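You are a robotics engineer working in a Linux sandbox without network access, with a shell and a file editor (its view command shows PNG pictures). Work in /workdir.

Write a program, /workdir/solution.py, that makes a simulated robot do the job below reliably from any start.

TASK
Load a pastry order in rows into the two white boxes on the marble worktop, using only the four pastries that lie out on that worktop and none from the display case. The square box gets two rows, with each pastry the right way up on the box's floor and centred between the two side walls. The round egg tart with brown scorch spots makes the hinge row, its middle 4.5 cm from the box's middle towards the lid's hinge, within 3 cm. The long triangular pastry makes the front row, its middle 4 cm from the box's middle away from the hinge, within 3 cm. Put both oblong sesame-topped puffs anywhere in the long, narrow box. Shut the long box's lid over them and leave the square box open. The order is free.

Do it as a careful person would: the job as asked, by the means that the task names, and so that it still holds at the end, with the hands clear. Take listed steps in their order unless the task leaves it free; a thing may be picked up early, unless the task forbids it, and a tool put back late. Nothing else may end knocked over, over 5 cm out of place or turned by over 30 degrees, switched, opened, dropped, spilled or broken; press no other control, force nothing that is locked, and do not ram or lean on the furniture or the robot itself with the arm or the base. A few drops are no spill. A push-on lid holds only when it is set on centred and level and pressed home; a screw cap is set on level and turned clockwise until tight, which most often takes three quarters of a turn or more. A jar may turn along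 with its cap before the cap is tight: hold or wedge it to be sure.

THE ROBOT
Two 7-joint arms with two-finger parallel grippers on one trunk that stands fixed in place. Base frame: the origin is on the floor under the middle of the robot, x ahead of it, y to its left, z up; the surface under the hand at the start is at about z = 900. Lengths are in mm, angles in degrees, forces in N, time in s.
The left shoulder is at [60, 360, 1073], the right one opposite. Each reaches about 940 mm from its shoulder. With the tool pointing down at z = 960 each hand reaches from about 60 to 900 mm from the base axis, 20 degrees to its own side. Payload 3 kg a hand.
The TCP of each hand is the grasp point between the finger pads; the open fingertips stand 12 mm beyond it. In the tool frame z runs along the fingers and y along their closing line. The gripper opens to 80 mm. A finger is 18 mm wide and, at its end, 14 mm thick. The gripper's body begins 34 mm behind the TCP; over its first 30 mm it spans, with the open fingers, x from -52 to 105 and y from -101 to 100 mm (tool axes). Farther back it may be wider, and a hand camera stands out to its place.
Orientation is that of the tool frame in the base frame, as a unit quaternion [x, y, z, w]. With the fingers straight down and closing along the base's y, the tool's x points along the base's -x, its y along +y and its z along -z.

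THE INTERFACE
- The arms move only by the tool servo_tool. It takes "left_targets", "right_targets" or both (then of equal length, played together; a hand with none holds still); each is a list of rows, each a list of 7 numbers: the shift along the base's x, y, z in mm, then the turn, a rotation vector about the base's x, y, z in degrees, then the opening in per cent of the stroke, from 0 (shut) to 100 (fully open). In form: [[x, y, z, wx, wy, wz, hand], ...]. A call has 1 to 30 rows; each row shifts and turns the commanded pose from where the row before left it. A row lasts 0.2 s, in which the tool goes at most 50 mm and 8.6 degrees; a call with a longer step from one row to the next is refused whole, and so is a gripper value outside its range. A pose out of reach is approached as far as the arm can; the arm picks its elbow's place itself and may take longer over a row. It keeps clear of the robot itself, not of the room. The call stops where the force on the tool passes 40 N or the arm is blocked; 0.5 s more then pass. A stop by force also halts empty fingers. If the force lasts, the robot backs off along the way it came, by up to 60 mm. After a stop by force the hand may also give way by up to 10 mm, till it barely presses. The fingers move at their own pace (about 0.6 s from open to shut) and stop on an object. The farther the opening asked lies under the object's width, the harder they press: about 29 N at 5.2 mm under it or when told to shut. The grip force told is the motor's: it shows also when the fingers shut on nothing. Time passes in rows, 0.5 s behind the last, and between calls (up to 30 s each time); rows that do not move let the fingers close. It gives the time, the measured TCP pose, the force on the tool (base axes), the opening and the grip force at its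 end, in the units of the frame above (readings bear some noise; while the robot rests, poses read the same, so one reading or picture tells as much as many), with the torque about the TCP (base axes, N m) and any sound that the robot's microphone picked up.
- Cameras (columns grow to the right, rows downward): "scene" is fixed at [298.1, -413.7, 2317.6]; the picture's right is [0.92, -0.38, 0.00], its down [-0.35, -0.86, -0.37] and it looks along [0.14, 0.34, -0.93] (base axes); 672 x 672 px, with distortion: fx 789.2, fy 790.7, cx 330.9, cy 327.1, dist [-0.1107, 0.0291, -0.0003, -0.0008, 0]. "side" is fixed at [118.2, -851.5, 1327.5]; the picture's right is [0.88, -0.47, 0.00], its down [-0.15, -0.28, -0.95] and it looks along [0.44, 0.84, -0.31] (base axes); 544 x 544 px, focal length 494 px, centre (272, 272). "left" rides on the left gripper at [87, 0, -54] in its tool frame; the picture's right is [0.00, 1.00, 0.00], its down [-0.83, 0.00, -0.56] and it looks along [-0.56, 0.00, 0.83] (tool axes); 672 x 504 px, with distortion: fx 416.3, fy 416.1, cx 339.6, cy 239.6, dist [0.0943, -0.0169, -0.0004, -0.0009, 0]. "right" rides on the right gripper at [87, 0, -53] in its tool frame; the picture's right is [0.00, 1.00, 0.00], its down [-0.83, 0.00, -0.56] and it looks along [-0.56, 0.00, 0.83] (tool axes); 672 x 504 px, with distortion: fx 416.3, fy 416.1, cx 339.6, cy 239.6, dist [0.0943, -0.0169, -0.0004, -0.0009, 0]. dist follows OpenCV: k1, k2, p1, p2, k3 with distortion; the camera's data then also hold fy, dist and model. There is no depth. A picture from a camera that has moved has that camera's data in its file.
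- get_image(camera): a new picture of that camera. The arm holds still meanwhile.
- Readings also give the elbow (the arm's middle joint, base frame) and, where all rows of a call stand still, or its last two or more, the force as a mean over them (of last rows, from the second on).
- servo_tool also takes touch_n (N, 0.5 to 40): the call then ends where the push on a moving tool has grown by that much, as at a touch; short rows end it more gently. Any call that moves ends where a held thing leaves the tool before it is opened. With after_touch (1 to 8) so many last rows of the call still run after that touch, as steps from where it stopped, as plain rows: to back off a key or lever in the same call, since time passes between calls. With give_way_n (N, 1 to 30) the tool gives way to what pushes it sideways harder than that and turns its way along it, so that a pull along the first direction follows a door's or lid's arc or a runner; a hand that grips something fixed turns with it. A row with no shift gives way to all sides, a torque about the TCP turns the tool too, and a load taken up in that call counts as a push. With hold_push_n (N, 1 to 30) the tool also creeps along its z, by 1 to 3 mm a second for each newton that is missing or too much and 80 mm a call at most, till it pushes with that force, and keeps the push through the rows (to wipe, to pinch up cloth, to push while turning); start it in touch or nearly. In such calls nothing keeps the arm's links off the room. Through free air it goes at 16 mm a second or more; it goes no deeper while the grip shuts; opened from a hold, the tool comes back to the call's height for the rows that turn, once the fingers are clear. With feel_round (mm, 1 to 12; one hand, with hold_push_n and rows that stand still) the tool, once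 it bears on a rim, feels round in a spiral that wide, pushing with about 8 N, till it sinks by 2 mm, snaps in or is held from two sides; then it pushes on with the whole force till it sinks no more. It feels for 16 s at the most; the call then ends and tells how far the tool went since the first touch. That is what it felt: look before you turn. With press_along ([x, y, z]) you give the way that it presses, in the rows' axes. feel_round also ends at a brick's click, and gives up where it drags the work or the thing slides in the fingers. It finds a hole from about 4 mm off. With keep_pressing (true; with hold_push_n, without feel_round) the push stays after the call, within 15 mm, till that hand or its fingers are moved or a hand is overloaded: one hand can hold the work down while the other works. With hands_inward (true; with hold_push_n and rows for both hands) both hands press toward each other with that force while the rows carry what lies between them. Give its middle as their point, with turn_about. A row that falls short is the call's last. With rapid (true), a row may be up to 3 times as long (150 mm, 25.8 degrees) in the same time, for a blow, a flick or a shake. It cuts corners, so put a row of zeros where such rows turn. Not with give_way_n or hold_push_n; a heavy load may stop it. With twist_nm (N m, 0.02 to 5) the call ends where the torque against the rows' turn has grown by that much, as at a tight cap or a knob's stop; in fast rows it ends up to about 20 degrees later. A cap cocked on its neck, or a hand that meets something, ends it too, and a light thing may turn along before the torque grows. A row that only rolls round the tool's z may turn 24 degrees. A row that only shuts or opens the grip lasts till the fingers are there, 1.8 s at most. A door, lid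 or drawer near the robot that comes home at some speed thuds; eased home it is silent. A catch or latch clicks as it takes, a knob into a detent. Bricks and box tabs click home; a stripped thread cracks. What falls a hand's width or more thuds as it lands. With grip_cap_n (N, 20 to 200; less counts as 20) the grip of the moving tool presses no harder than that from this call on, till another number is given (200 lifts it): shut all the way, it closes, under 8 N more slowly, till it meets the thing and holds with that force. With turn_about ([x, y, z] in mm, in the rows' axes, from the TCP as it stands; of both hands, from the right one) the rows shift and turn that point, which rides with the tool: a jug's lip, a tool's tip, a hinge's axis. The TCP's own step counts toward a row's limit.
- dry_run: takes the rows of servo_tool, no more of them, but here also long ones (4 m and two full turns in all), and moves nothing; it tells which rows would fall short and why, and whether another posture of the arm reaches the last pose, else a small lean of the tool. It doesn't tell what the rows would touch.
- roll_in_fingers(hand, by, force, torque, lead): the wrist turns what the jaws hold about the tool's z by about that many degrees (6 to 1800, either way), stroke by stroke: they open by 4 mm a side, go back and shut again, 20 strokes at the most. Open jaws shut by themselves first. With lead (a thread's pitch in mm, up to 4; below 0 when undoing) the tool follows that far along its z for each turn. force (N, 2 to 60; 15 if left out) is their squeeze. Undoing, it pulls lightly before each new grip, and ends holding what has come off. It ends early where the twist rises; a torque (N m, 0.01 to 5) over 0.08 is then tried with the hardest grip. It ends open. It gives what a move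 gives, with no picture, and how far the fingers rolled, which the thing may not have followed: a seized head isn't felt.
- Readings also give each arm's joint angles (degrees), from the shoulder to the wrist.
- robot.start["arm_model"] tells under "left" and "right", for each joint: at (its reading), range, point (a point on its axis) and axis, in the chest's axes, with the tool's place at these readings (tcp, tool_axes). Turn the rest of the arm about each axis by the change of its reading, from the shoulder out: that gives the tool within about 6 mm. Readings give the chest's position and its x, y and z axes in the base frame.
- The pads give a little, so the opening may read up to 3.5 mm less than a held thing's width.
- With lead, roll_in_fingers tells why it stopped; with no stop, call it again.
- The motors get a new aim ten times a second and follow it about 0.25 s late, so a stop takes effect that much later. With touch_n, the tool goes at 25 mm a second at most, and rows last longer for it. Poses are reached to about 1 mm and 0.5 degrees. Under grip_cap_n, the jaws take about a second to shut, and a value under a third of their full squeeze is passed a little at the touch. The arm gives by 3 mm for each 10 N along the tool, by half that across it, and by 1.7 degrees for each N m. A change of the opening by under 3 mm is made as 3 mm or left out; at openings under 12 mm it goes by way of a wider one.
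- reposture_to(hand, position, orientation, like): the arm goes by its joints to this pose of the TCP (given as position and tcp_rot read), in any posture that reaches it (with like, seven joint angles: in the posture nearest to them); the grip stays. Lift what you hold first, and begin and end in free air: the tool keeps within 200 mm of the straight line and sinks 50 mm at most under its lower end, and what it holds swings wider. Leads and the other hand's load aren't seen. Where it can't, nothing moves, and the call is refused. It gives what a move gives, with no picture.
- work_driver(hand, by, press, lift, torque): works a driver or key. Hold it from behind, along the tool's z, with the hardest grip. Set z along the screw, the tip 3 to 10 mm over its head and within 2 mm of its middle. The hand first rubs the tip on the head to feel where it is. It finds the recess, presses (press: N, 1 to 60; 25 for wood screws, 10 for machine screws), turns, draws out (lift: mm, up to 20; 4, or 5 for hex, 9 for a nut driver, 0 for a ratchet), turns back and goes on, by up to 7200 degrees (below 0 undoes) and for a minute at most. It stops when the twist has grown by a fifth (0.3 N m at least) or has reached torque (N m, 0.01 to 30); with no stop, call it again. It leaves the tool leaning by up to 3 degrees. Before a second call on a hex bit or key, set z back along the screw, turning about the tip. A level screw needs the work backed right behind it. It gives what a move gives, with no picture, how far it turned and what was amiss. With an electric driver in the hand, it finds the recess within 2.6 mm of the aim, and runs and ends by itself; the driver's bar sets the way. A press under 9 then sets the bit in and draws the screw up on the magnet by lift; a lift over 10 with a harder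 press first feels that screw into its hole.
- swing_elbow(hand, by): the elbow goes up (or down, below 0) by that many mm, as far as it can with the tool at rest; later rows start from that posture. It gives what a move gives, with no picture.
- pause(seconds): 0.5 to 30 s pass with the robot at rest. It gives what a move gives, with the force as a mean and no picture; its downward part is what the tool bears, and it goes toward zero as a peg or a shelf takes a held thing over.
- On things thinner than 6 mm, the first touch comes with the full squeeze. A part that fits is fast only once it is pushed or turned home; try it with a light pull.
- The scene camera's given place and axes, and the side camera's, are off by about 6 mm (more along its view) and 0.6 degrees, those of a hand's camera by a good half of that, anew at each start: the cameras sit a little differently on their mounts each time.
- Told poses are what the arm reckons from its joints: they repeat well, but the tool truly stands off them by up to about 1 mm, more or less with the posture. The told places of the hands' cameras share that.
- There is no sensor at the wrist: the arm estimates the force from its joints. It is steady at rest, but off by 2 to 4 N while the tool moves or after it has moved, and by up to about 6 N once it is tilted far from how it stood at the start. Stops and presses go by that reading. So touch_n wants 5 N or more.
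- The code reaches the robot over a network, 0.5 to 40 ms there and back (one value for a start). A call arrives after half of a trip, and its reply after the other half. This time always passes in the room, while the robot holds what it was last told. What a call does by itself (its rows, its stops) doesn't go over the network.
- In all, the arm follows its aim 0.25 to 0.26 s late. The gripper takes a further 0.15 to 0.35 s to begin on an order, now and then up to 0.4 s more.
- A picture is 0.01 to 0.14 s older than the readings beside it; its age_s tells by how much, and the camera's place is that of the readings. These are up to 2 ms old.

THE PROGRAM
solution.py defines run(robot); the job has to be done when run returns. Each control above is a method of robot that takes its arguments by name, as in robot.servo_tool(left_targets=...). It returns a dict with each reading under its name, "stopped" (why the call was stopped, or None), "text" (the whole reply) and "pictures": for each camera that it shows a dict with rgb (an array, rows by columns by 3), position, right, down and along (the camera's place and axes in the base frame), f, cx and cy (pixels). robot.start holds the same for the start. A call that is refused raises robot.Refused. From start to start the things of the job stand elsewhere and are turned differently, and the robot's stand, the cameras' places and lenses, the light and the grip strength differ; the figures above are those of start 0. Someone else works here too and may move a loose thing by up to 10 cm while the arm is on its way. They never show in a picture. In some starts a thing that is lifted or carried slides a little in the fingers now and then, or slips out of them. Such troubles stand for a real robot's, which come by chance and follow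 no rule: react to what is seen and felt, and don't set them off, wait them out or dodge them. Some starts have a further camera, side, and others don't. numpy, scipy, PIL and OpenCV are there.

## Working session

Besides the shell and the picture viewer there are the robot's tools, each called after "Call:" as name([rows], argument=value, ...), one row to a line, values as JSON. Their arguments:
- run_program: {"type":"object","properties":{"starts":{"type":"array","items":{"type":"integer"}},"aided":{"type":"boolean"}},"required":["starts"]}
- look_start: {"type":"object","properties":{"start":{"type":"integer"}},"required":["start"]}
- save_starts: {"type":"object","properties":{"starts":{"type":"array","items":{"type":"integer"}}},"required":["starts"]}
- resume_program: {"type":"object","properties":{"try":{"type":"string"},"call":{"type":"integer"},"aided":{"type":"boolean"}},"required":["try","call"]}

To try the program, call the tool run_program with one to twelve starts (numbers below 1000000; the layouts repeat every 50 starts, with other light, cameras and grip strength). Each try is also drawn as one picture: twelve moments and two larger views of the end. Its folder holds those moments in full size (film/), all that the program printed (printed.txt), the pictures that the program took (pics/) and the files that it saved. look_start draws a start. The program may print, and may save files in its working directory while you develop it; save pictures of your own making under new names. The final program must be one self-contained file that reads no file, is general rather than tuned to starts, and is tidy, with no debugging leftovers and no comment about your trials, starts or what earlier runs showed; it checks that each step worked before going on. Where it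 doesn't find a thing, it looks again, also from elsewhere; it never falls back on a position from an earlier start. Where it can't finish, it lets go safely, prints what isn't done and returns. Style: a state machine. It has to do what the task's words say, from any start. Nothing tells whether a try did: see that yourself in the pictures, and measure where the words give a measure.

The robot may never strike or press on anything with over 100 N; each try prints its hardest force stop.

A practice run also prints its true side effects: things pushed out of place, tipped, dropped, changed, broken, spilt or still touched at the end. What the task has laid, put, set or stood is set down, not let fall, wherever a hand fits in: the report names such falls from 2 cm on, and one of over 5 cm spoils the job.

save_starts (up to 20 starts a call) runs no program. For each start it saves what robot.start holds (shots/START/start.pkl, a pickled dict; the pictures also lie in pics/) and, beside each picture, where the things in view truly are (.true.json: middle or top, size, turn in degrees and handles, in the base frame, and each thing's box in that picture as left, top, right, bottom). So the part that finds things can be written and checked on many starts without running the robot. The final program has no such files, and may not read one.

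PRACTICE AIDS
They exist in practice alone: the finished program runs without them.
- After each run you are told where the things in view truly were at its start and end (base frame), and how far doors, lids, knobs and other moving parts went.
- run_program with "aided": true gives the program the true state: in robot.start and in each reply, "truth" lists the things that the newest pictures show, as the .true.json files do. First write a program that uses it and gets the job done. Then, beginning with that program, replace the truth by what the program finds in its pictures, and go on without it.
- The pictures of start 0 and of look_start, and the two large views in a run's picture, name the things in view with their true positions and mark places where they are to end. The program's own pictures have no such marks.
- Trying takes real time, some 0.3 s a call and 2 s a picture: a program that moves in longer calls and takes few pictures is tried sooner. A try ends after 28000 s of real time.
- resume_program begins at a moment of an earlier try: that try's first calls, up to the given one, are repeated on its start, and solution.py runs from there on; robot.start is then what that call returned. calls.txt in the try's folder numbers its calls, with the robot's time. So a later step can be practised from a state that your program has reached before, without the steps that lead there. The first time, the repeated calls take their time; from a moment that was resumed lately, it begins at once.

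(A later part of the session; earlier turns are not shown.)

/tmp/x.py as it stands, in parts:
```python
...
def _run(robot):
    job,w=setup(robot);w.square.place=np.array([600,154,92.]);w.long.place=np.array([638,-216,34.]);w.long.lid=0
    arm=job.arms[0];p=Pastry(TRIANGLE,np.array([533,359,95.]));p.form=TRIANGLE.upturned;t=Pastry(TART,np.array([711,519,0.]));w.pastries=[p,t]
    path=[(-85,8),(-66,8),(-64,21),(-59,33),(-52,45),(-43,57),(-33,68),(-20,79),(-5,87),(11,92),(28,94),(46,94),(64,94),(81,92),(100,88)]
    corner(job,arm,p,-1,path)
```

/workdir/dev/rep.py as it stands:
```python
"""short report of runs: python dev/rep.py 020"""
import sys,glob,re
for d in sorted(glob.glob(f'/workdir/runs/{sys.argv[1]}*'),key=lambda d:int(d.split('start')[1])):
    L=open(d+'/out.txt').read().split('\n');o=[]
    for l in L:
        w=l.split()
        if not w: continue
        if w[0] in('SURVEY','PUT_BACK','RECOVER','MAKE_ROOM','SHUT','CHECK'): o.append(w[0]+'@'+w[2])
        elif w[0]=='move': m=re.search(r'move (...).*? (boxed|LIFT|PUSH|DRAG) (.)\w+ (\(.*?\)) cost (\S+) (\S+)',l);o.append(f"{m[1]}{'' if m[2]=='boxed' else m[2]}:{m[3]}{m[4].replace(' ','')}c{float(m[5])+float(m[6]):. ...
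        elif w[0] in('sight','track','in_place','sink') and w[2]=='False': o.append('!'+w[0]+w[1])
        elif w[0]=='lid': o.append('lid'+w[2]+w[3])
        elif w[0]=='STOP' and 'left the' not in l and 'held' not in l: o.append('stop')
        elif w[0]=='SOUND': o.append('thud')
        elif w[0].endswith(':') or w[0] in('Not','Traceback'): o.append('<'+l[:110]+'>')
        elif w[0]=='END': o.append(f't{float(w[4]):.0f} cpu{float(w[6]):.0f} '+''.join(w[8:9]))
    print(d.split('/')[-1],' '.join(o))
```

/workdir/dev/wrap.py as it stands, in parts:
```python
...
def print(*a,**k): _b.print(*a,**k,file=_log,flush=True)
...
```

View /workdir/runs/038_start12/film.png

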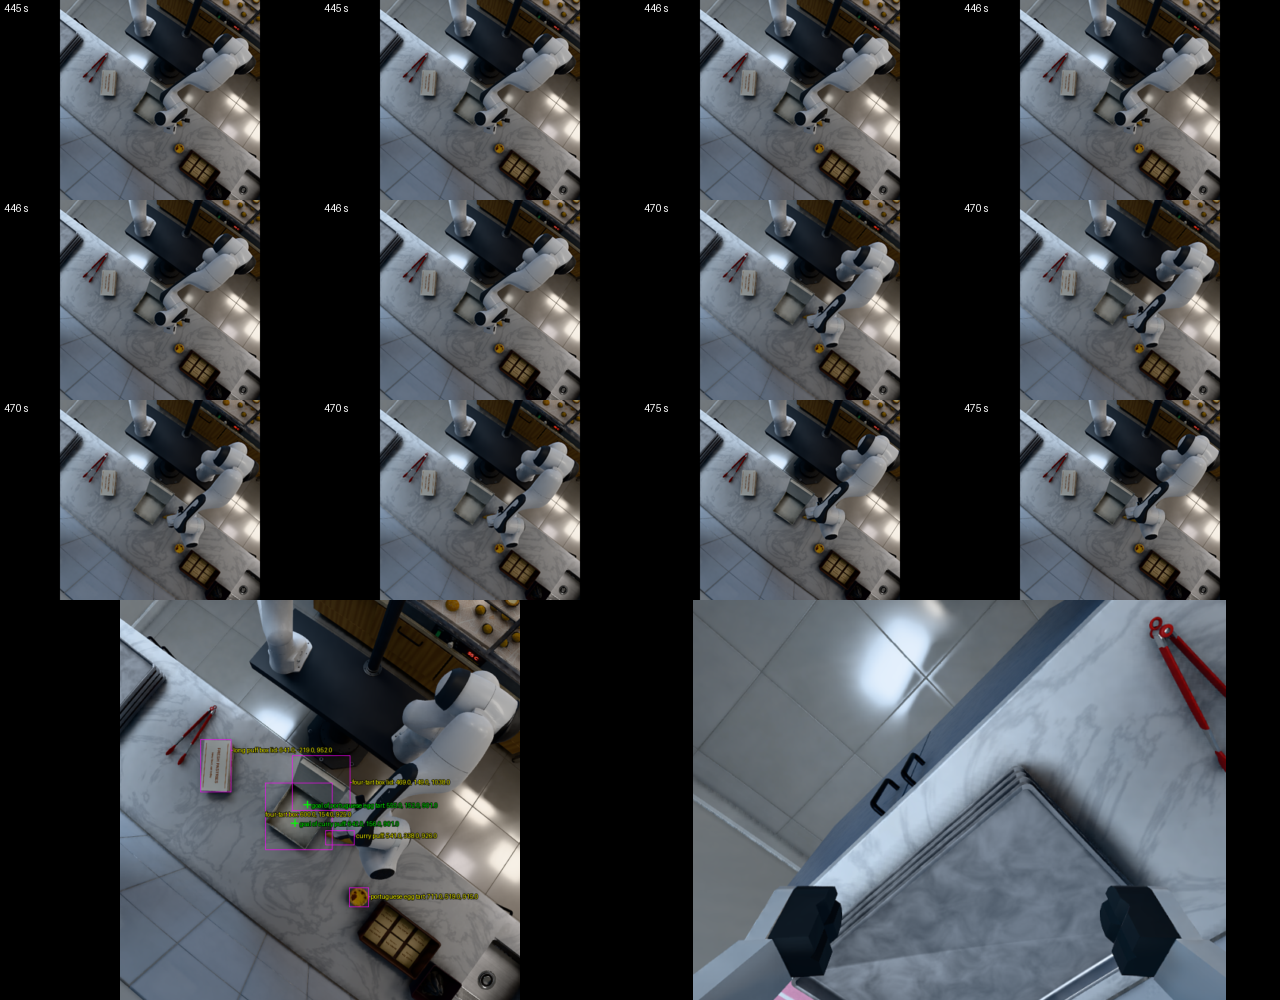

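```bash
cd /workdir && head -6 runs/038_start12/out.txt | cut -c1-200; head -4 runs/036_start12/out.txt | cut -c1-200; head -5 runs/038_start12/calls.txt | cut -c1-200;  head -3 runs/036_start12/calls.txt | cut -c1-200
```

```text
X clear [ 8.   8.  21.  30.  30.  30.  30.  30.  30.  30.  30.  30.  30.  30.  23.6]
    ~4 l [577, 441, 984, 49, 45, 0] n 2 top 1006 off 0.7 0.2 4s gap 80.0 sq 0.0
    >7 l [577, 441, 944, 49, 45, 0] off 0.5 0.1 el 1 F [-1.2 -1.3  2.3] gap 0.0 sq 17.2
    >8 l [577, 441, 914, 49, 45, 0] off 1.4 0.1 el 1 F [-3.9 -3.4  7.8] gap 0.0 sq 16.9
    >9 l [564, 427, 914, 49, 45, 0] off 1.5 0.1 el 1 F [0.2 0.3 5. ] gap 0.0 sq 17.4
X (-66, 8) None [542. 339. -70. 926. 130.] [0.2 0.3 5. ]
    ~3 l [483, 355, 984, 5, 0, 0] n 1 top 984 off 0.6 0.1 3s gap 80.0 sq 0.1
    >6 l [483, 355, 944, 5, 0, 0] off 1.2 0.1 el 2 F [-0.5 -1.5  1. ] gap 12.0 sq 0.0
    >7 l [483, 355, 914, 5, 0, 0] off 0.4 0.1 el 1 F [-0.3 -1.5  1.7] gap 12.0 sq 0.0
    >8 l [489, 355, 914, 5, 0, 0] off 0.3 0.1 el 0 F [-1.2 -1.5  0. ] gap 12.0 sq 0.0
1 2.1 s reposture_to
2 3.2 s pause
3 5.6 s reposture_to
4 6.7 s pause
5 9.8 s reposture_to
1 2.1 s reposture_to
2 3.2 s pause
3 5.6 s reposture_to
```

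```bash
cd /workdir && sed -n '338,348p' runs/038_start12/calls.txt | cut -c1-150; sed -n '338,348p' runs/036_start12/calls.txt | cut -c1-150; python - <<'E'
import json,glob
for r in('036','038'):
  for f in sorted(glob.glob(f'/workdir/runs/{r}_start12/pics/*'))[:4]: print(f)
E
```

```text
338 440.2 s pause
339 442.2 s reposture_to
340 443.3 s pause
341 444.6 s servo_tool
342 446.1 s pause
343 446.1 s get_image
344 447.7 s reposture_to
345 449.2 s reposture_to
346 450.3 s pause
347 451.8 s servo_tool
348 453.3 s pause
338 440.2 s pause
339 442.2 s reposture_to
340 443.3 s pause
341 444.6 s servo_tool
342 446.1 s pause
343 446.1 s get_image
344 448.0 s reposture_to
345 449.1 s pause
346 450.6 s servo_tool
347 452.1 s pause
348 453.2 s servo_tool
/workdir/runs/036_start12/pics/381_scene.json
/workdir/runs/036_start12/pics/381_scene.png
/workdir/runs/036_start12/pics/389_left.json
/workdir/runs/036_start12/pics/389_left.png
/workdir/runs/038_start12/pics/381_scene.json
/workdir/runs/038_start12/pics/381_scene.png
/workdir/runs/038_start12/pics/390_left.json
/workdir/runs/038_start12/pics/390_left.png
```

```bash
cd /workdir && sed -i 's/path=\[(-85,8),(-66,8),/path=[(-110,10),(-90,10),(-75,10),(-66,10),/' /tmp/x.py && dev/mk "$(cat /tmp/x.py)"
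```

```text
undefined {'col', 'tocsr', 'trouble'} unused set() long []
built
```

Call:
resume_program(try="034_start12", call=342, aided=true)

```text
start 12: the program ran to its end; ended at 477 s after 41 calls; force stops 0; side effects: curry puff tipped; picture: runs/039_start12/film.png
truly, at the start (base frame, mm): portuguese egg tart middle [711.0, 519.0, 915.0], turned 149.0 degrees; four-tart box top [600.0, 154.0, 901.0], turned 92.0 degrees; curry puff middle [517.0, 401.0, 918.0], turned -91.0 degrees; sesame pork puff middle [492.0, -27.0, 919.0], turned -76.0 degrees; sesame pork puff middle [463.0, -183.0, 919.0], turned -6.0 degrees; long puff box lid middle [606.0, -168.0, 1008.0], turned to 98.0 degrees (shut 0.0, open 115.0); four-tart box lid middle [469.0, 149.0, 1038.0], turned to 115.0 degrees (shut 0.0, open 115.0); long puff box middle [638.0, -216.0, 926.0], turned 34.0 degrees; tongs middle [597.0, -373.0, 915.0], turned -1.0 degrees; four-tart box middle [600.0, 154.0, 925.0], turned 92.0 degrees
truly, at the end (base frame, mm): portuguese egg tart middle [711.0, 519.0, 915.0], turned 149.0 degrees; four-tart box top [600.0, 154.0, 901.0], turned 92.0 degrees; curry puff middle [528.0, 339.0, 919.0], turned -76.0 degrees; long puff box lid middle [641.0, -219.0, 952.0], turned to -0.0 degrees (shut 0.0, open 115.0); four-tart box lid middle [469.0, 149.0, 1038.0], turned to 115.0 degrees (shut 0.0, open 115.0); four-tart box middle [600.0, 154.0, 925.0], turned 92.0 degrees
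truly, parts that move: long puff box lid turns from 0 (shut) to 115 (open) degrees: 98 at the start, -0 to 98 on the way, -0 at the end; four-tart box lid turns from 0 (shut) to 115 (open) degrees: 115 at the start, 115 to 115 on the way, 115 at the end
```

```bash
cd /workdir && d=$(ls -d runs/* | tail -1); echo $d; grep -n "^X\|Trace\|Error" $d/out.txt | cut -c1-130 | head -70
```

```text
runs/039_start12
1:X clear [10.  10.  10.  10.  21.  30.  30.  30.  30.  30.  30.  30.  30.  30.  30.  30.  23.6]
6:X (-90, 10) None [533. 359. -86. 919. 167.] [-1.  -1.3  2.2]
8:X (-75, 10) None [530. 347. -81. 919. 167.] [-1.3 -0.8  2.5]
10:X (-66, 10) None [528. 339. -78. 919. 167.] [-1.7 -0.9  1.5]
12:X (-64, 21) None [527. 337. -77. 919. 170.] [-1.7 -1.9  1.3]
14:X (-59, 33) None [528. 339. -76. 919. 167.] [-3.1 -0.2  1.5]
16:X (-52, 45) None [528. 339. -76. 919. 167.] [-1.7 -1.2 -0.4]
18:X (-43, 57) None [528. 339. -76. 919. 167.] [-2.6 -2.1  2. ]
20:X (-33, 68) None [528. 339. -76. 919. 167.] [-2.2 -1.5  1.4]
22:X (-20, 79) None [528. 339. -76. 919. 167.] [-1.9 -1.3  1.1]
24:X (-5, 87) None [528. 339. -76. 919. 167.] [-1.8 -1.1  1.5]
26:X (11, 92) None [528. 339. -76. 919. 167.] [-1.4 -2.3  1.2]
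28:X (28, 94) None [528. 339. -76. 919. 167.] [-1.2 -0.9  0.5]
30:X (46, 94) None [528. 339. -76. 919. 167.] [-2.3 -0.7  2.6]
32:X (64, 94) None [528. 339. -76. 919. 167.] [-2.  -1.2  2.2]
34:X (81, 92) None [528. 339. -76. 919. 167.] [-1.6 -2.6  1.8]
36:X (100, 88) None [528. 339. -76. 919. 167.] [-1.8 -1.   1.4]
```

```bash
cd /workdir; dev/mk ''
```

```text
undefined {'col', 'tocsr', 'trouble'} unused set() long []
built
```

Call:
run_program(starts=[13,14,16,17,20,21,22,23,24,26], aided=true)

```text
start 13: the program ran to its end; ended at 602 s after 437 calls; force stops 0; side effects: none; picture: runs/040_start13/film.png
truly, at the start (base frame, mm): portuguese egg tart middle [598.0, 542.0, 915.0], turned 179.0 degrees; four-tart box top [594.0, 278.0, 901.0], turned -165.0 degrees; curry puff middle [417.0, 493.0, 918.0], turned -88.0 degrees; sesame pork puff middle [455.0, 71.0, 919.0], turned 97.0 degrees; long puff box top [699.0, -17.0, 901.0], turned -51.0 degrees; sesame pork puff middle [450.0, -50.0, 919.0], turned 107.0 degrees; long puff box lid middle [744.0, 19.0, 1008.0], turned to 98.0 degrees (shut 0.0, open 115.0); four-tart box lid middle [627.0, 151.0, 1038.0], turned to 115.0 degrees (shut 0.0, open 115.0); four-tart box middle [594.0, 278.0, 925.0], turned -165.0 degrees; tongs middle [614.0, -262.0, 915.0], turned 2.0 degrees; long puff box middle [699.0, -17.0, 926.0], turned -51.0 degrees
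truly, at the end (base frame, mm): portuguese egg tart middle [606.0, 235.0, 919.0], turned 160.0 degrees; four-tart box top [594.0, 278.0, 901.0], turned -165.0 degrees; curry puff middle [583.0, 318.0, 922.0], turned 15.0 degrees; sesame pork puff middle [676.0, 12.0, 923.0], turned 39.0 degrees; sesame pork puff middle [721.0, -47.0, 923.0], turned 38.0 degrees; long puff box lid middle [695.0, -20.0, 952.0], turned to -0.0 degrees (shut 0.0, open 115.0)
truly, parts that move: long puff box lid turns from 0 (shut) to 115 (open) degrees: 98 at the start, -0 to 98 on the way, -0 at the end; four-tart box lid turns from 0 (shut) to 115 (open) degrees: 115 at the start, 115 to 115 on the way, 115 at the end

start 14: the simulator could not run this start; take another

start 16: the program ran to its end; ended at 720 s after 480 calls; force stops 0; side effects: none; picture: runs/040_start16/film.png
truly, at the start (base frame, mm): portuguese egg tart middle [596.0, 535.0, 915.0], turned 14.0 degrees; four-tart box top [599.0, 343.0, 901.0], turned -79.0 degrees; curry puff middle [446.0, 595.0, 918.0], turned -89.0 degrees; sesame pork puff middle [518.0, -43.0, 919.0], turned 100.0 degrees; long puff box top [638.0, 101.0, 901.0], turned 96.0 degrees; sesame pork puff middle [489.0, 120.0, 919.0], turned -1.0 degrees; long puff box lid middle [581.0, 96.0, 1008.0], turned to 98.0 degrees (shut 0.0, open 115.0); long puff box middle [638.0, 101.0, 926.0], turned 96.0 degrees; tongs middle [603.0, -250.0, 915.0], turned 1.0 degrees; four-tart box middle [599.0, 343.0, 925.0], turned -79.0 degrees; four-tart box lid middle [727.0, 369.0, 1038.0], turned to 115.0 degrees (shut 0.0, open 115.0)
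truly, at the end (base frame, mm): portuguese egg tart middle [644.0, 352.0, 919.0], turned 92.0 degrees; four-tart box top [599.0, 343.0, 901.0], turned -79.0 degrees; curry puff middle [563.0, 330.0, 922.0], turned -78.0 degrees; sesame pork puff middle [631.0, 139.0, 923.0], turned 6.0 degrees; sesame pork puff middle [643.0, 65.0, 923.0], turned -176.0 degrees; long puff box lid middle [642.0, 102.0, 952.0], turned to -0.0 degrees (shut 0.0, open 115.0)
truly, parts that move: long puff box lid turns from 0 (shut) to 115 (open) degrees: 98 at the start, -0 to 98 on the way, -0 at the end; four-tart box lid turns from 0 (shut) to 115 (open) degrees: 115 at the start, 115 to 115 on the way, 115 at the end

start 17: the program ran to its end; ended at 608 s after 431 calls; force stops 0; side effects: none; picture: runs/040_start17/film.png
truly, at the start (base frame, mm): portuguese egg tart middle [535.0, 397.0, 915.0], turned -133.0 degrees; four-tart box top [649.0, 194.0, 901.0], turned 91.0 degrees; curry puff middle [355.0, 534.0, 918.0], turned -83.0 degrees; sesame pork puff middle [506.0, -107.0, 919.0], turned -114.0 degrees; long puff box top [742.0, -157.0, 901.0], turned -83.0 degrees; sesame pork puff middle [452.0, -394.0, 919.0], turned -64.0 degrees; long puff box lid middle [799.0, -150.0, 1008.0], turned to 98.0 degrees (shut 0.0, open 115.0); four-tart box lid middle [519.0, 191.0, 1038.0], turned to 115.0 degrees (shut 0.0, open 115.0); long puff box middle [742.0, -157.0, 926.0], turned -83.0 degrees; four-tart box middle [649.0, 194.0, 925.0], turned 91.0 degrees; tongs middle [724.0, -386.0, 915.0], turned 7.0 degrees
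truly, at the end (base frame, mm): portuguese egg tart middle [603.0, 191.0, 919.0], turned 151.0 degrees; four-tart box top [649.0, 194.0, 901.0], turned 91.0 degrees; curry puff middle [686.0, 194.0, 922.0], turned -89.0 degrees; sesame pork puff middle [747.0, -195.0, 923.0], turned -174.0 degrees; sesame pork puff middle [738.0, -122.0, 923.0], turned -176.0 degrees; long puff box lid middle [737.0, -158.0, 952.0], turned to -0.0 degrees (shut 0.0, open 115.0)
truly, parts that move: long puff box lid turns from 0 (shut) to 115 (open) degrees: 98 at the start, -0 to 98 on the way, -0 at the end; four-tart box lid turns from 0 (shut) to 115 (open) degrees: 115 at the start, 115 to 115 on the way, 115 at the end

start 20: the program ran to its end; ended at 664 s after 454 calls; force stops 0; side effects: none; picture: runs/040_start20/film.png
truly, at the start (base frame, mm): portuguese egg tart middle [579.0, 453.0, 915.0], turned 98.0 degrees; four-tart box top [573.0, 179.0, 901.0], turned 91.0 degrees; curry puff middle [420.0, 431.0, 918.0], turned -95.0 degrees; sesame pork puff middle [422.0, -26.0, 919.0], turned -153.0 degrees; long puff box top [621.0, -87.0, 901.0], turned -45.0 degrees; sesame pork puff middle [376.0, -229.0, 919.0], turned -2.0 degrees; long puff box lid middle [662.0, -47.0, 1008.0], turned to 98.0 degrees (shut 0.0, open 115.0); four-tart box lid middle [442.0, 177.0, 1038.0], turned to 115.0 degrees (shut 0.0, open 115.0); four-tart box middle [573.0, 179.0, 925.0], turned 91.0 degrees; long puff box middle [621.0, -87.0, 926.0], turned -45.0 degrees; tongs middle [525.0, -363.0, 915.0], turned -5.0 degrees
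truly, at the end (base frame, mm): portuguese egg tart middle [527.0, 176.0, 919.0], turned -45.0 degrees; four-tart box top [573.0, 179.0, 901.0], turned 91.0 degrees; curry puff middle [610.0, 178.0, 922.0], turned -89.0 degrees; sesame pork puff middle [648.0, -112.0, 923.0], turned -134.0 degrees; sesame pork puff middle [598.0, -61.0, 923.0], turned -137.0 degrees; long puff box lid middle [617.0, -91.0, 952.0], turned to -0.0 degrees (shut 0.0, open 115.0)
truly, parts that move: long puff box lid turns from 0 (shut) to 115 (open) degrees: 98 at the start, -0 to 98 on the way, -0 at the end; four-tart box lid turns from 0 (shut) to 115 (open) degrees: 115 at the start, 115 to 115 on the way, 115 at the end

start 21: the program ran to its end; ended at 677 s after 480 calls; force stops 0; side effects: none; picture: runs/040_start21/film.png
truly, at the start (base frame, mm): portuguese egg tart middle [652.0, 498.0, 915.0], turned -18.0 degrees; four-tart box top [593.0, 268.0, 901.0], turned 80.0 degrees; curry puff middle [426.0, 437.0, 918.0], turned -88.0 degrees; sesame pork puff middle [610.0, 113.0, 919.0], turned -8.0 degrees; long puff box top [671.0, -25.0, 901.0], turned 32.0 degrees; sesame pork puff middle [439.0, -166.0, 919.0], turned -91.0 degrees; long puff box lid middle [641.0, 24.0, 1008.0], turned to 98.0 degrees (shut 0.0, open 115.0); four-tart box lid middle [464.0, 291.0, 1038.0], turned to 115.0 degrees (shut 0.0, open 115.0); four-tart box middle [593.0, 268.0, 925.0], turned 80.0 degrees; long puff box middle [671.0, -25.0, 926.0], turned 32.0 degrees; tongs middle [603.0, -288.0, 915.0], turned 2.0 degrees
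truly, at the end (base frame, mm): portuguese egg tart middle [549.0, 276.0, 919.0], turned -164.0 degrees; four-tart box top [593.0, 268.0, 901.0], turned 80.0 degrees; curry puff middle [631.0, 260.0, 922.0], turned -100.0 degrees; sesame pork puff middle [639.0, -45.0, 923.0], turned 124.0 degrees; sesame pork puff middle [703.0, -4.0, 923.0], turned -61.0 degrees; long puff box lid middle [674.0, -29.0, 952.0], turned to -0.0 degrees (shut 0.0, open 115.0)
truly, parts that move: long puff box lid turns from 0 (shut) to 115 (open) degrees: 98 at the start, -0 to 98 on the way, -0 at the end; four-tart box lid turns from 0 (shut) to 115 (open) degrees: 115 at the start, 115 to 115 on the way, 115 at the end

start 22: the program ran to its end; ended at 635 s after 469 calls; force stops 0; side effects: none; picture: runs/040_start22/film.png
truly, at the start (base frame, mm): portuguese egg tart middle [618.0, 450.0, 915.0], turned 24.0 degrees; four-tart box top [560.0, 87.0, 901.0], turned 13.0 degrees; curry puff middle [417.0, 488.0, 918.0], turned -86.0 degrees; sesame pork puff middle [508.0, -115.0, 919.0], turned 29.0 degrees; long puff box top [620.0, -288.0, 901.0], turned -86.0 degrees; sesame pork puff middle [471.0, -216.0, 919.0], turned 12.0 degrees; long puff box lid middle [677.0, -283.0, 1008.0], turned to 98.0 degrees (shut 0.0, open 115.0); four-tart box lid middle [530.0, 215.0, 1038.0], turned to 115.0 degrees (shut 0.0, open 115.0); long puff box middle [620.0, -288.0, 926.0], turned -86.0 degrees; four-tart box middle [560.0, 87.0, 925.0], turned 13.0 degrees; tongs middle [591.0, -516.0, 915.0], turned 4.0 degrees
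truly, at the end (base frame, mm): portuguese egg tart middle [551.0, 125.0, 919.0], turned -52.0 degrees; four-tart box top [560.0, 87.0, 901.0], turned 13.0 degrees; curry puff middle [574.0, 52.0, 922.0], turned 14.0 degrees; sesame pork puff middle [615.0, -250.0, 923.0], turned 4.0 degrees; sesame pork puff middle [620.0, -323.0, 923.0], turned 2.0 degrees; long puff box lid middle [614.0, -288.0, 952.0], turned to -0.0 degrees (shut 0.0, open 115.0)
truly, parts that move: long puff box lid turns from 0 (shut) to 115 (open) degrees: 98 at the start, -0 to 98 on the way, -0 at the end; four-tart box lid turns from 0 (shut) to 115 (open) degrees: 115 at the start, 115 to 115 on the way, 115 at the end

start 23: the simulator could not run this start; take another

start 24: the program ran to its end; ended at 576 s after 380 calls; force stops 0; side effects: portuguese tart is still touched; picture: runs/040_start24/film.png
truly, at the start (base frame, mm): portuguese egg tart middle [756.0, 519.0, 915.0], turned 128.0 degrees; four-tart box top [639.0, 261.0, 901.0], turned -94.0 degrees; curry puff middle [533.0, 491.0, 918.0], turned -94.0 degrees; sesame pork puff middle [532.0, -9.0, 919.0], turned -6.0 degrees; long puff box top [693.0, -24.0, 901.0], turned 8.0 degrees; sesame pork puff middle [444.0, -202.0, 919.0], turned -13.0 degrees; long puff box lid middle [684.0, 33.0, 1008.0], turned to 98.0 degrees (shut 0.0, open 115.0); four-tart box middle [639.0, 261.0, 925.0], turned -94.0 degrees; four-tart box lid middle [770.0, 251.0, 1038.0], turned to 115.0 degrees (shut 0.0, open 115.0); long puff box middle [693.0, -24.0, 926.0], turned 8.0 degrees; tongs middle [589.0, -363.0, 915.0], turned -4.0 degrees
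truly, at the end (base frame, mm): portuguese egg tart middle [757.0, 518.0, 915.0], turned 132.0 degrees; four-tart box top [639.0, 261.0, 901.0], turned -94.0 degrees; curry puff middle [603.0, 258.0, 922.0], turned -90.0 degrees; sesame pork puff middle [728.0, -20.0, 923.0], turned 99.0 degrees; sesame pork puff middle [657.0, -31.0, 923.0], turned 97.0 degrees; long puff box lid middle [694.0, -30.0, 952.0], turned to -0.0 degrees (shut 0.0, open 115.0); tea bag sachet middle [760.0, 637.0, 910.0], turned -94.0 degrees; tea bag sachet middle [835.0, 632.0, 910.0], turned -93.0 degrees; tea bag sachet middle [766.0, 717.0, 910.0], turned -95.0 degrees; wooden tea box middle [803.0, 715.0, 930.0], turned -94.0 degrees; tea bag sachet middle [840.0, 712.0, 910.0], turned -93.0 degrees; tea bag sachet middle [771.0, 797.0, 910.0], turned -96.0 degrees; four-tart box middle [639.0, 261.0, 925.0], turned -94.0 degrees; tea bag sachet middle [846.0, 792.0, 910.0], turned -94.0 degrees; four-tart box lid middle [770.0, 251.0, 1038.0], turned to 115.0 degrees (shut 0.0, open 115.0); brown rag tub middle [883.0, 932.0, 933.0], turned -94.0 degrees
truly, parts that move: long puff box lid turns from 0 (shut) to 115 (open) degrees: 98 at the start, -0 to 98 on the way, -0 at the end; four-tart box lid turns from 0 (shut) to 115 (open) degrees: 115 at the start, 115 to 115 on the way, 115 at the end
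EXCEPTION

start 26: the program ran to its end; ended at 1014 s after 708 calls; force stops 0; side effects: none; picture: runs/040_start26/film.png
truly, at the start (base frame, mm): portuguese egg tart middle [533.0, 499.0, 915.0], turned -132.0 degrees; four-tart box top [557.0, 60.0, 901.0], turned 118.0 degrees; curry puff middle [454.0, 364.0, 918.0], turned -95.0 degrees; sesame pork puff middle [436.0, -128.0, 919.0], turned 40.0 degrees; long puff box top [589.0, -243.0, 901.0], turned -57.0 degrees; sesame pork puff middle [363.0, -264.0, 919.0], turned -116.0 degrees; long puff box lid middle [637.0, -212.0, 1008.0], turned to 98.0 degrees (shut 0.0, open 115.0); four-tart box lid middle [442.0, -2.0, 1038.0], turned to 115.0 degrees (shut 0.0, open 115.0); long puff box middle [589.0, -243.0, 926.0], turned -57.0 degrees; four-tart box middle [557.0, 60.0, 925.0], turned 118.0 degrees; tongs middle [513.0, -520.0, 915.0], turned -5.0 degrees
truly, at the end (base frame, mm): portuguese egg tart middle [518.0, 37.0, 919.0], turned 103.0 degrees; four-tart box top [557.0, 60.0, 901.0], turned 118.0 degrees; curry puff middle [459.0, 376.0, 918.0], turned -101.0 degrees; sesame pork puff middle [607.0, -274.0, 923.0], turned 34.0 degrees; sesame pork puff middle [567.0, -211.0, 923.0], turned 31.0 degrees; long puff box lid middle [584.0, -246.0, 952.0], turned to -0.0 degrees (shut 0.0, open 115.0)
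truly, parts that move: long puff box lid turns from 0 (shut) to 115 (open) degrees: 98 at the start, -0 to 98 on the way, -0 at the end; four-tart box lid turns from 0 (shut) to 115 (open) degrees: 115 at the start, 115 to 115 on the way, 115 at the end
```

```bash
cd /workdir && python dev/rep.py 040
```

```text
040_start13 SURVEY@0 ses:r(-13,0)c8 ses:r(-13,0)c8 SHUT@221 thud lid1[-0.0] tri:l(0,0)c5 triPUSH:l(0,0)c0 egg:l(-5,0)c2 CHECK@422 t602 cpu139 461
040_start14 SURVEY@0
040_start16 SURVEY@0 ses:l(-13,0)c8 sesLIFT:r(-5,0)c2 ses:l(-18,5)c12 ses:l(-13,0)c8 SHUT@271 thud lid0[-0.0] tri:l(0,0)c5 triPUSH:l(0,0)c0 egg:l(-5,0)c2 CHECK@466 t720 cpu171 479
040_start17 SURVEY@0 ses:r(-13,0)c8 ses:r(-13,0)c8 SHUT@224 lid1[-0.0] tri:l(-5,0)c7 triPUSH:l(-13,0)c12 egg:l(-18,0)c7 CHECK@414 t608 cpu115 487
040_start20 SURVEY@0 ses:r(-13,0)c8 ses:r(-13,0)c8 ses:l(-13,0)c8 SHUT@237 thud lid1[-0.0] tri:l(-5,0)c7 triPUSH:l(-13,0)c13 egg:l(-18,0)c7 CHECK@437 t664 cpu160 448
040_start21 SURVEY@0 ses:r(-13,0)c8 ses:r(-18,-5)c15 SHUT@246 thud lid0[-0.0] tri:l(-5,0)c7 triPUSH:l(-9,0)c7 egg:l(-13,0)c5 CHECK@464 t677 cpu137 476
040_start22 SURVEY@0 ses:r(-13,0)c8 ses:r(-18,0)c10 SHUT@216 lid1[-0.0] tri:l(0,0)c5 triPUSH:r(0,0)c0 !in_place#370 egg:l(25,0)c11 CHECK@451 t635 cpu136 489
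040_start23 SURVEY@0
040_start24 SURVEY@0 ses:r(-13,0)c8 ses:r(-18,0)c8 SHUT@220 thud lid1[-0.0] tri:l(0,0)c5 triPUSH:l(0,0)c0 egg:l(-5,0)c2 <Traceback (most recent call last):> <    try: _run(_Count(robot))> <cv2.error: OpenCV(4.12.0) /io/opencv/modules/imgproc/src/imgwarp.cpp:1703: error: (-215:Assertion failed) !_ma> t576 cpu126 474
040_start26 SURVEY@0 ses:l(-13,0)c9 ses:l(-18,0)c10 ses:r(-18,0)c10 SHUT@258 thud lid1[-0.0] tri:r(-13,0)c10 !track#345 PUT_BACK@345 tri:r(-9,0)c8 PUT_BACK@396 tri:r(16,0)c12 !track#444 PUT_BACK@444 tri:r(-13,0)c12 !track#493 PUT_BACK@493 tri:r(16,0)c14 !track#541 PUT_BACK@541 tri:r(-13,0)c14 !track#590 PUT_BACK@590 tri:l(16,0)c15 triPUSH:l(0,0)c0 egg:l(-18,0)c7 CHECK@692 <Not done: 1 triangular pastry not in its place.> t1014 cpu162 477
```

```bash
cd /workdir; tail -32 runs/040_start24/out.txt | cut -c1-190; echo; cat runs/040_start14/out.txt | head; ls runs/040_start14 runs/040_start14/pics | head -20; tail -3 runs/040_start14/calls.txt; tail -3 runs/040_start23/calls.txt
```

```text
    >357 l [755, 519, 951, -105, -5, 0] off 0.4 0.2 el 1 F [-1.2  0.5  1.1] gap 79.9 sq 0.1
GRIP call 357 t=551
    >358 l [755, 519, 921, -105, -5, 0] off 1.2 0.2 el 1 F [-0.2  1.3  0.2] gap 79.9 sq 0.2
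    >361 l [755, 519, 948, -105, -5, 0] off 0.3 0.2 el 0 F [-1.8  0.6 -0.2] gap 72.9 sq 0.1
    sink #375 True 920.9 66.2 1.3
  pinch 1.22 gap 66.2
Traceback (most recent call last):
  File "solution.py", line 1897, in run
    try: _run(_Count(robot))
         ~~~~^^^^^^^^^^^^^^^
  File "solution.py", line 1783, in run
    Job(robot).run()
    ~~~~~~~~~~~~~~^^
  File "solution.py", line 1399, in run
    state = getattr(self, state.name.lower())()
  File "solution.py", line 1806, in <lambda>
    setattr(cls,name,lambda self,*a,**k:f(old,self,*a,**k))
                                        ~^^^^^^^^^^^^^^^^^
  File "solution.py", line 1879, in _
    r=old(self)
  File "solution.py", line 1657, in grip
    self.load = Load(pastry.form, foot + across * ((arm.tcp - foot) @ across), pastry.place[2], arm.look())
                ~~~~^^^^^^^^^^^^^^^^^^^^^^^^^^^^^^^^^^^^^^^^^^^^^^^^^^^^^^^^^^^^^^^^^^^^^^^^^^^^^^^^^^^^^^^
  File "solution.py", line 892, in __init__
    self.pattern = {blur: sample(view.detail(blur), pixels[near]) for blur in self.BLURS}
                          ~~~~~~^^^^^^^^^^^^^^^^^^^^^^^^^^^^^^^^^
  File "solution.py", line 128, in sample
    values = cv2.remap(image, grid.reshape(-1, 512, 2), None, cv2.INTER_LINEAR)
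cv2.error: OpenCV(4.12.0) /io/opencv/modules/imgproc/src/imgwarp.cpp:1703: error: (-215:Assertion failed) !_map1.empty() in function 'remap'


END calls 380 t 575.7 cpu 126.116342639 MB 474

SURVEY call 0 t=0
runs/040_start14:
out.txt
pics
printed.txt
solution.py

runs/040_start14/pics:
000_left.json
000_left.png
000_right.json
000_right.png
000_scene.json
000_scene.png
000_side.json
000_side.png
009_left.json
009_left.png
012_left.json
012_left.png
016_left.jsontail: cannot open 'runs/040_start14/calls.txt' for reading: No such file or directory
tail: cannot open 'runs/040_start23/calls.txt' for reading: No such file or directory
```

```bash
cd /workdir && cat dev/lg; dev/lg 040_start26 300 452 | cut -c1-170 | head -90
```

```text
#!/bin/sh
# dev/lg RUN from to : log lines between call numbers
python3 - "$@" <<'P'
import sys,re
d,a,b=sys.argv[1],int(sys.argv[2]),int(sys.argv[3]);n=0
for l in open(f'/workdir/runs/{d}/out.txt'):
    m=re.search(r'(?:call |[#>~])(\d+)',l)
    if m: n=int(m[1])
    if a<=n<=b and not(len(sys.argv)>4 and l.startswith('    ')): print(re.sub(' +',' ',l.rstrip())[:170])
P
 ~303 r [567, -270, 1064, 60, 5, 0] n 2 top 1090 off 1.0 0.2 6s gap 80.0 sq 0.1
 lid #304 1 [-0.0] err [-0.3 0.5 -0.1] z 901 tilt 0
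CHOOSE call 304 t=491
 move triangular pastry boxed right (-13, 0) cost 0.4 9.9 [448.8 376.1 267.3] -> [576. 69.7 118.3] cpu 1
APPROACH call 304 t=491
 ~311 r [449, 370, 983, 87, -13, 0] n 6 top 1063 off 1.0 0.2 13s gap 80.0 sq 0.1
 sight #312 tri True 0.72 [453.3 363.1 264.6] err [-0.7 -0.9 -0.4] z 918 tilt 0
 >313 r [453, 357, 983, 85, -13, 0] off 0.6 0.5 el 2 F [ 1.3 1.1 -0.4] gap 80.0 sq 0.0
 sight #314 tri True 0.78 [453.2 363.4 264.4] err [-0.8 -0.6 -0.6] z 918 tilt 0
 >315 r [454, 366, 944, 84, -13, 0] off 1.1 0.5 el 3 F [0.7 1. 0.7] gap 80.0 sq 0.0
 sight #316 tri True 0.85 [453.3 363.5 264.1] err [-0.7 -0.5 -0.9] z 918 tilt 0
 >317 r [454, 366, 944, 84, -13, 0] off 0.9 0.4 el 3 F [0.9 1. 0.5] gap 80.0 sq 0.0
GRIP call 317 t=508
 >318 r [454, 366, 914, 84, -13, 0] off 0.6 0.4 el 3 F [ 0.2 -0.4 1.2] gap 80.0 sq 0.0
 >321 r [454, 366, 941, 84, -13, 0] off 0.4 0.4 el 3 F [ 1. 0.4 -0.3] gap 75.2 sq 0.1
 sink #336 True 914.4 66.4 2.2
 pinch 2.16 gap 66.4
CARRY call 341 t=535
 >342 r [454, 366, 930, 84, -13, 0] off 0.4 0.4 el 4 F [ 1.2 0.2 -2.4] gap 66.0 sq 2.2
 track #343 True 0.55 z 932 tilt 10 err [-3.5 -0.5 0.8] z 932 tilt 11
 >344 r [453, 358, 983, 84, -13, 0] off 0.8 0.4 el 4 F [ 1. 0. -2.4] gap 66.0 sq 2.0
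 track #345 False 0.14 z 985 tilt 10 err [-2.9 2.5 -8.3] z 976 tilt 55
PUT_BACK call 345 t=539
 STOP stopped in row 6 (right hand): the held thing left the tool; the commanded pose is now the
 >347 r [454, 366, 930, 84, -13, 0] off 0.3 0.4 el 4 F [ 0.4 -0.2 1.2] gap 66.0 sq 1.9
 >348 r [454, 366, 917, 84, -13, 0] off 1.3 0.5 el 5 F [-0.5 0.1 2.6] gap 66.4 sq 2.9
RELEASE call 348 t=544
 >351 r [454, 366, 947, 84, -13, 0] off 0.8 0.5 el 5 F [ 0.7 0. -2.1] gap 77.2 sq 0.0
 >352 r [453, 358, 986, 84, -13, 0] off 0.3 0.5 el 5 F [ 0. 0.2 -0.3] gap 77.2 sq 0.1
LOCATE call 352 t=550
 ~354 r [438, 312, 1019, 90, -15, 0] n 1 top 1019 off 0.4 0.2 4s gap 77.2 sq 0.1
 sight #357 tri True 0.88 [454.1 365.4 263.9] err [-0.9 -0.6 -0.1] z 918 tilt 0
CHOOSE call 357 t=557
 move triangular pastry boxed right (-9, 0) cost 0.3 7.7 [454.1 365.4 263.9] -> [576. 69.7 118.3] cpu 1
APPROACH call 357 t=557
 ~359 r [454, 362, 984, 84, -9, 0] n 1 top 984 off 0.8 0.3 5s gap 80.0 sq 0.2
 sight #360 tri True 0.78 [453.8 365.8 263.7] err [-1.2 -0.2 -0.3] z 918 tilt 0
 >361 r [454, 369, 944, 84, -9, 0] off 0.9 0.2 el 1 F [0.7 0.4 0.9] gap 80.0 sq 0.1
 sight #362 tri True 0.84 [453.6 365.8 263.4] err [-1.4 -0.2 -0.6] z 918 tilt 0
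 >363 r [454, 369, 944, 83, -9, 0] off 0.9 0.5 el 1 F [0.5 0.4 0.8] gap 80.0 sq 0.1
GRIP call 363 t=565
 >364 r [454, 369, 914, 83, -9, 0] off 0.7 0.4 el 1 F [0.6 0.9 1.3] gap 80.0 sq 0.0
 >367 r [454, 369, 941, 83, -9, 0] off 0.4 0.4 el 1 F [ 1.9 -0.1 -2. ] gap 75.2 sq 0.0
 sink #382 True 914.1 66.0 1.9
 pinch 2.02 gap 66.0
CARRY call 387 t=591
 STOP stopped in row 1 (right hand): the held thing left the tool; the commanded pose is now the
 >389 r [454, 369, 930, 83, -9, 0] off 0.8 0.2 el 1 F [ 0.4 0.3 -2.4] gap 66.0 sq 2.4
 track #390 True 0.55 z 932 tilt 10 err [ 0.7 -1.5 0.1] z 932 tilt 11
 >391 r [453, 363, 984, 83, -9, 0] off 0.4 0.1 el 1 F [ 0.8 0.3 -1.9] gap 64.8 sq 0.1
 pinch 0.04 gap 64.8
PUT_BACK call 396 t=603
 pinch 0.00 gap 64.8
RELEASE call 400 t=608
LOCATE call 402 t=611
 ~404 r [438, 311, 1019, 90, -15, 0] n 1 top 1019 off 0.6 0.1 3s gap 76.8 sq 0.2
 sight #407 tri True 0.88 [456.5 368. 261.3] err [-0.5 -0. -0.7] z 918 tilt 0
CHOOSE call 407 t=617
 move triangular pastry boxed right (16, 0) cost 1.0 10.8 [456.5 368. 261.3] -> [576. 69.7 118.3] cpu 1
APPROACH call 407 t=617
 ~412 r [455, 360, 982, 261, 16, 0] n 4 top 1012 off 0.5 0.1 11s gap 80.0 sq 0.1
 sight #413 tri True 0.85 [455.8 367.9 261.6] err [-1.2 -0.1 -0.4] z 918 tilt 0
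 >414 r [456, 371, 944, 262, 16, 0] off 0.6 0.3 el 7 F [0.1 0.7 1.6] gap 80.0 sq 0.1
 sight #415 tri True 0.72 [455.8 367.7 261.6] err [-1.2 -0.3 -0.4] z 918 tilt 0
 >416 r [456, 371, 944, 262, 16, 0] off 0.6 0.3 el 6 F [0.1 0.9 1.4] gap 80.0 sq 0.0
GRIP call 416 t=631
 >417 r [456, 371, 914, 262, 16, 0] off 0.4 0.3 el 7 F [1.1 0.8 1.8] gap 80.0 sq 0.0
 >420 r [456, 371, 941, 262, 16, 0] off 0.5 0.3 el 7 F [ 1.9 0.2 -1.7] gap 74.8 sq 0.0
 sink #435 True 914.5 66.0 2.1
 pinch 2.54 gap 66.0
CARRY call 440 t=657
 >441 r [456, 371, 930, 262, 16, 0] off 0.9 0.3 el 8 F [ 0.8 0.4 -1.5] gap 66.0 sq 2.2
 track #442 True 0.71 z 932 tilt 8 err [-3.8 -0.2 -1.7] z 932 tilt 11
 >443 r [455, 360, 982, 262, 16, 0] off 0.6 0.3 el 6 F [ 1. -0.1 -1.2] gap 66.0 sq 1.8
 track #444 False 0.05 z 985 tilt 8 err [-2.8 2.3 -9.7] z 976 tilt 55
PUT_BACK call 444 t=661
 STOP stopped in row 6 (right hand): the held thing left the tool; the commanded pose is now the
 >446 r [456, 371, 930, 262, 16, 0] off 0.6 0.3 el 7 F [ 1.1 -0.1 -0.6] gap 66.0 sq 2.7
 >447 r [456, 371, 917, 262, 16, 0] off 1.5 0.2 el 8 F [ 0.8 -0.8 2.8] gap 66.8 sq 3.4
RELEASE call 447 t=667
 >450 r [456, 371, 947, 262, 16, 0] off 1.1 0.2 el 8 F [0.8 0.6 0.1] gap 77.2 sq 0.0
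 >451 r [455, 360, 985, 262, 16, 0] off 0.7 0.2 el 9 F [ 0.8 0. -0.8] gap 77.2 sq 0.1
LOCATE call 451 t=674
```

```bash
cd /workdir && export OMP_NUM_THREADS=1 OPENBLAS_NUM_THREADS=1; cat dev/see.py; python dev/see.py 040_start26 341 343 345 440 442 444; cp /tmp/m.png /tmp/m1.png; dev/lg 040_start26 452 660 x | grep -v "^[A-Z]\|sight" | cut -c1-150;  dev/lg 040_start24 345 380 | cut -c1-150 | head -12
```

```text
"""python dev/see.py RUN n n-1 ...   (n-k: k-th view before the one at or before call n)"""
exec(open('/workdir/dev/env.py').read())
ims=[];lab=[]
for a in sys.argv[1:]:
    if 'start' in a: V=runviews(a);K=list(V);continue
    n,*k=map(int,a.split('-'));n=K[max(i for i,m in enumerate(K) if m<=n)-sum(k)]
    ims.append(overlay(V[n]()));lab.append(str(n))
mont(ims,'/tmp/m.png',3 if len(ims) in(3,5,6) else 4,0.6 if len(ims) in(3,5,6) else 0.5,lab)
 move triangular pastry boxed right (-13, 0) cost 0.4 11.9 [455.8 370.5 261.6] -> [576. 69.7 118.3] cpu 1
 pinch 2.36 gap 66.4
 track #491 True 0.55 z 932 tilt 10 err [-4.9 -1.1 0.6] z 932 tilt 11
 track #493 False 0.08 z 985 tilt 10 err [-4. 2. -9.4] z 976 tilt 55
 move triangular pastry boxed right (16, 0) cost 0.9 12.8 [457.4 371.6 260. ] -> [576. 69.7 118.3] cpu 1
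 pinch 2.64 gap 66.4
 track #539 True 0.70 z 933 tilt 9 err [-3.7 -0.7 -1.7] z 932 tilt 11
 track #541 False 0.00 z 985 tilt 9 err [-2.1 2.5 -9.7] z 976 tilt 55
 move triangular pastry boxed right (-13, 0) cost 0.4 13.9 [456.9 374.5 260.6] -> [576. 69.7 118.3] cpu 1
 pinch 2.42 gap 66.0
 track #588 True 0.58 z 932 tilt 10 err [-4.9 0.2 0.2] z 932 tilt 10
 track #590 False 0.05 z 985 tilt 10 err [-3.8 3.5 -7.8] z 976 tilt 55
 move triangular pastry boxed left (16, 0) cost 0.4 14.7 [458.3 376.1 259.2] -> [576. 69.7 118.3] cpu 1
 move triangular pastry PUSH left (0, 0) cost 0.1 0.0 [450. 375.6 120.6] -> [406.6 363.5 120.6] cpu 8
 move egg tart boxed left (-18, 0) cost 0.2 6.5 [532.6 499.2 -10.7] -> [517.9 38.4 208.3] cpu 4
 pinch 1.36 gap 65.6
 track #660 True 0.98 z 931 tilt 0 err [-1.8 -0.8 0. ] z 931 tilt 0
 ~346 l [608, 264, 1029, 0, 25, 0] n 1 top 1029 off 0.4 0.2 3s gap 34.0 sq 0.1
 in_place #349 True 0.27 [ 0.2 -0.8 -0.2] err [ 1.2 -1.1 -0.1] z 901 tilt 0
 sight #349 tri True 0.74 [602. 257.2 269.2] err [-1. -0.8 -0.8] z 922 tilt 0
CHOOSE call 349 t=538
 move egg tart boxed left (-5, 0) cost 0.5 1.7 [756.9 519.6 0.2] -> [685.1 256.6 355.9] cpu 2
APPROACH call 349 t=538
 ~353 l [758, 523, 991, -105, -5, 0] n 3 top 1016 off 0.6 0.2 10s gap 79.9 sq 0.0
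 sight #354 egg True 1.01 [755.6 519.4 0.2] err [-0.4 0.4 0. ] z 915 tilt 0
 >355 l [756, 519, 951, -105, -5, 0] off 0.9 0.2 el 1 F [-1. -0.3 0.1] gap 79.9 sq 0.0
 sight #356 egg True 0.96 [755.3 518.9 0.2] err [-0.7 -0.1 0. ] z 915 tilt 0
 >357 l [755, 519, 951, -105, -5, 0] off 0.4 0.2 el 1 F [-1.2 0.5 1.1] gap 79.9 sq 0.1
GRIP call 357 t=551
```

View /tmp/m1.png

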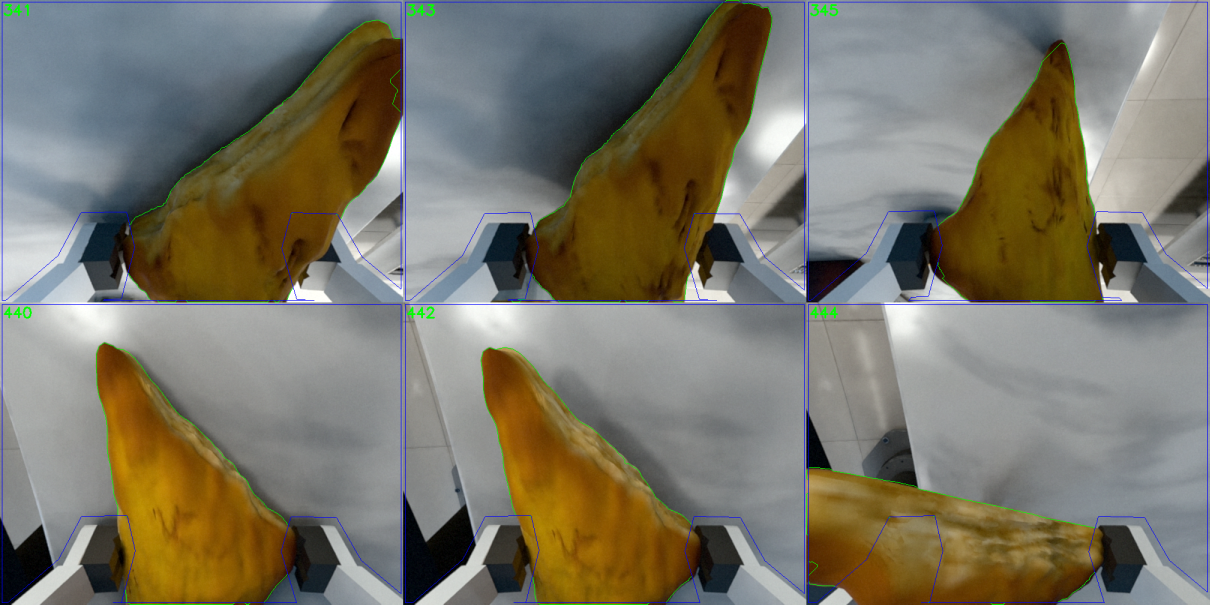

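```bash
cd /workdir && export OMP_NUM_THREADS=1 OPENBLAS_NUM_THREADS=1; dev/lg 040_start26 600 632 | cut -c1-150; python dev/see.py 040_start24 354 356 380 040_start26 612 616 622 
```

```text
 sight #602 tri True 0.88 [458.3 376.1 259.2] err [-0.7 0.1 0.2] z 918 tilt 0
CHOOSE call 602 t=862
 move triangular pastry boxed left (16, 0) cost 0.4 14.7 [458.3 376.1 259.2] -> [576. 69.7 118.3] cpu 1
APPROACH call 602 t=862
 ~611 r [350, -650, 1360, -45, 13, 0] n 8 top 1360 off 0.4 0.2 16s gap 80.0 sq 0.1
 ~616 l [457, 368, 982, -101, 16, 0] n 4 top 1266 off 0.9 0.1 8s gap 79.6 sq 0.0
 sight #617 tri True 0.84 [458.2 375.7 259.4] err [-0.8 -0.3 0.4] z 918 tilt 0
 >618 l [459, 379, 944, -101, 16, 0] off 0.7 0.1 el 1 F [ 1.1 -1. 1.8] gap 79.6 sq 0.1
 sight #619 tri True 0.33 [450. 375.6 120.6] err [ -9. -0.4 -138.4] z 918 tilt 0
 >620 l [457, 368, 982, -101, 16, 0] off 0.6 0.1 el 2 F [ 1.6 -0.3 -0.3] gap 79.6 sq 0.0
CHOOSE call 620 t=890
 move triangular pastry PUSH left (0, 0) cost 0.1 0.0 [450. 375.6 120.6] -> [406.6 363.5 120.6] cpu 8
APPROACH call 620 t=890
 ~623 l [496, 403, 992, 31, 0, 0] n 2 top 992 off 0.5 0.2 14s gap 79.6 sq 0.0
 sight #626 tri True 0.03 [452.9 373.5 259.6] err [-6.1 -2.5 0.6] z 918 tilt 0
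 >627 l [496, 403, 992, 31, 0, 0] off 0.7 0.5 el 1 F [ 1. -0.8 -1.1] gap 33.6 sq 0.1
CHOOSE call 627 t=909
 move egg tart boxed left (-18, 0) cost 0.2 6.5 [532.6 499.2 -10.7] -> [517.9 38.4 208.3] cpu 4
APPROACH call 627 t=909
 ~629 l [521, 505, 989, -26, -18, 0] n 1 top 989 off 0.4 0.2 8s gap 33.6 sq 0.2
 sight #632 egg True 0.97 [532.9 499. -10.7] err [-0.1 0. 0. ] z 915 tilt 0
```

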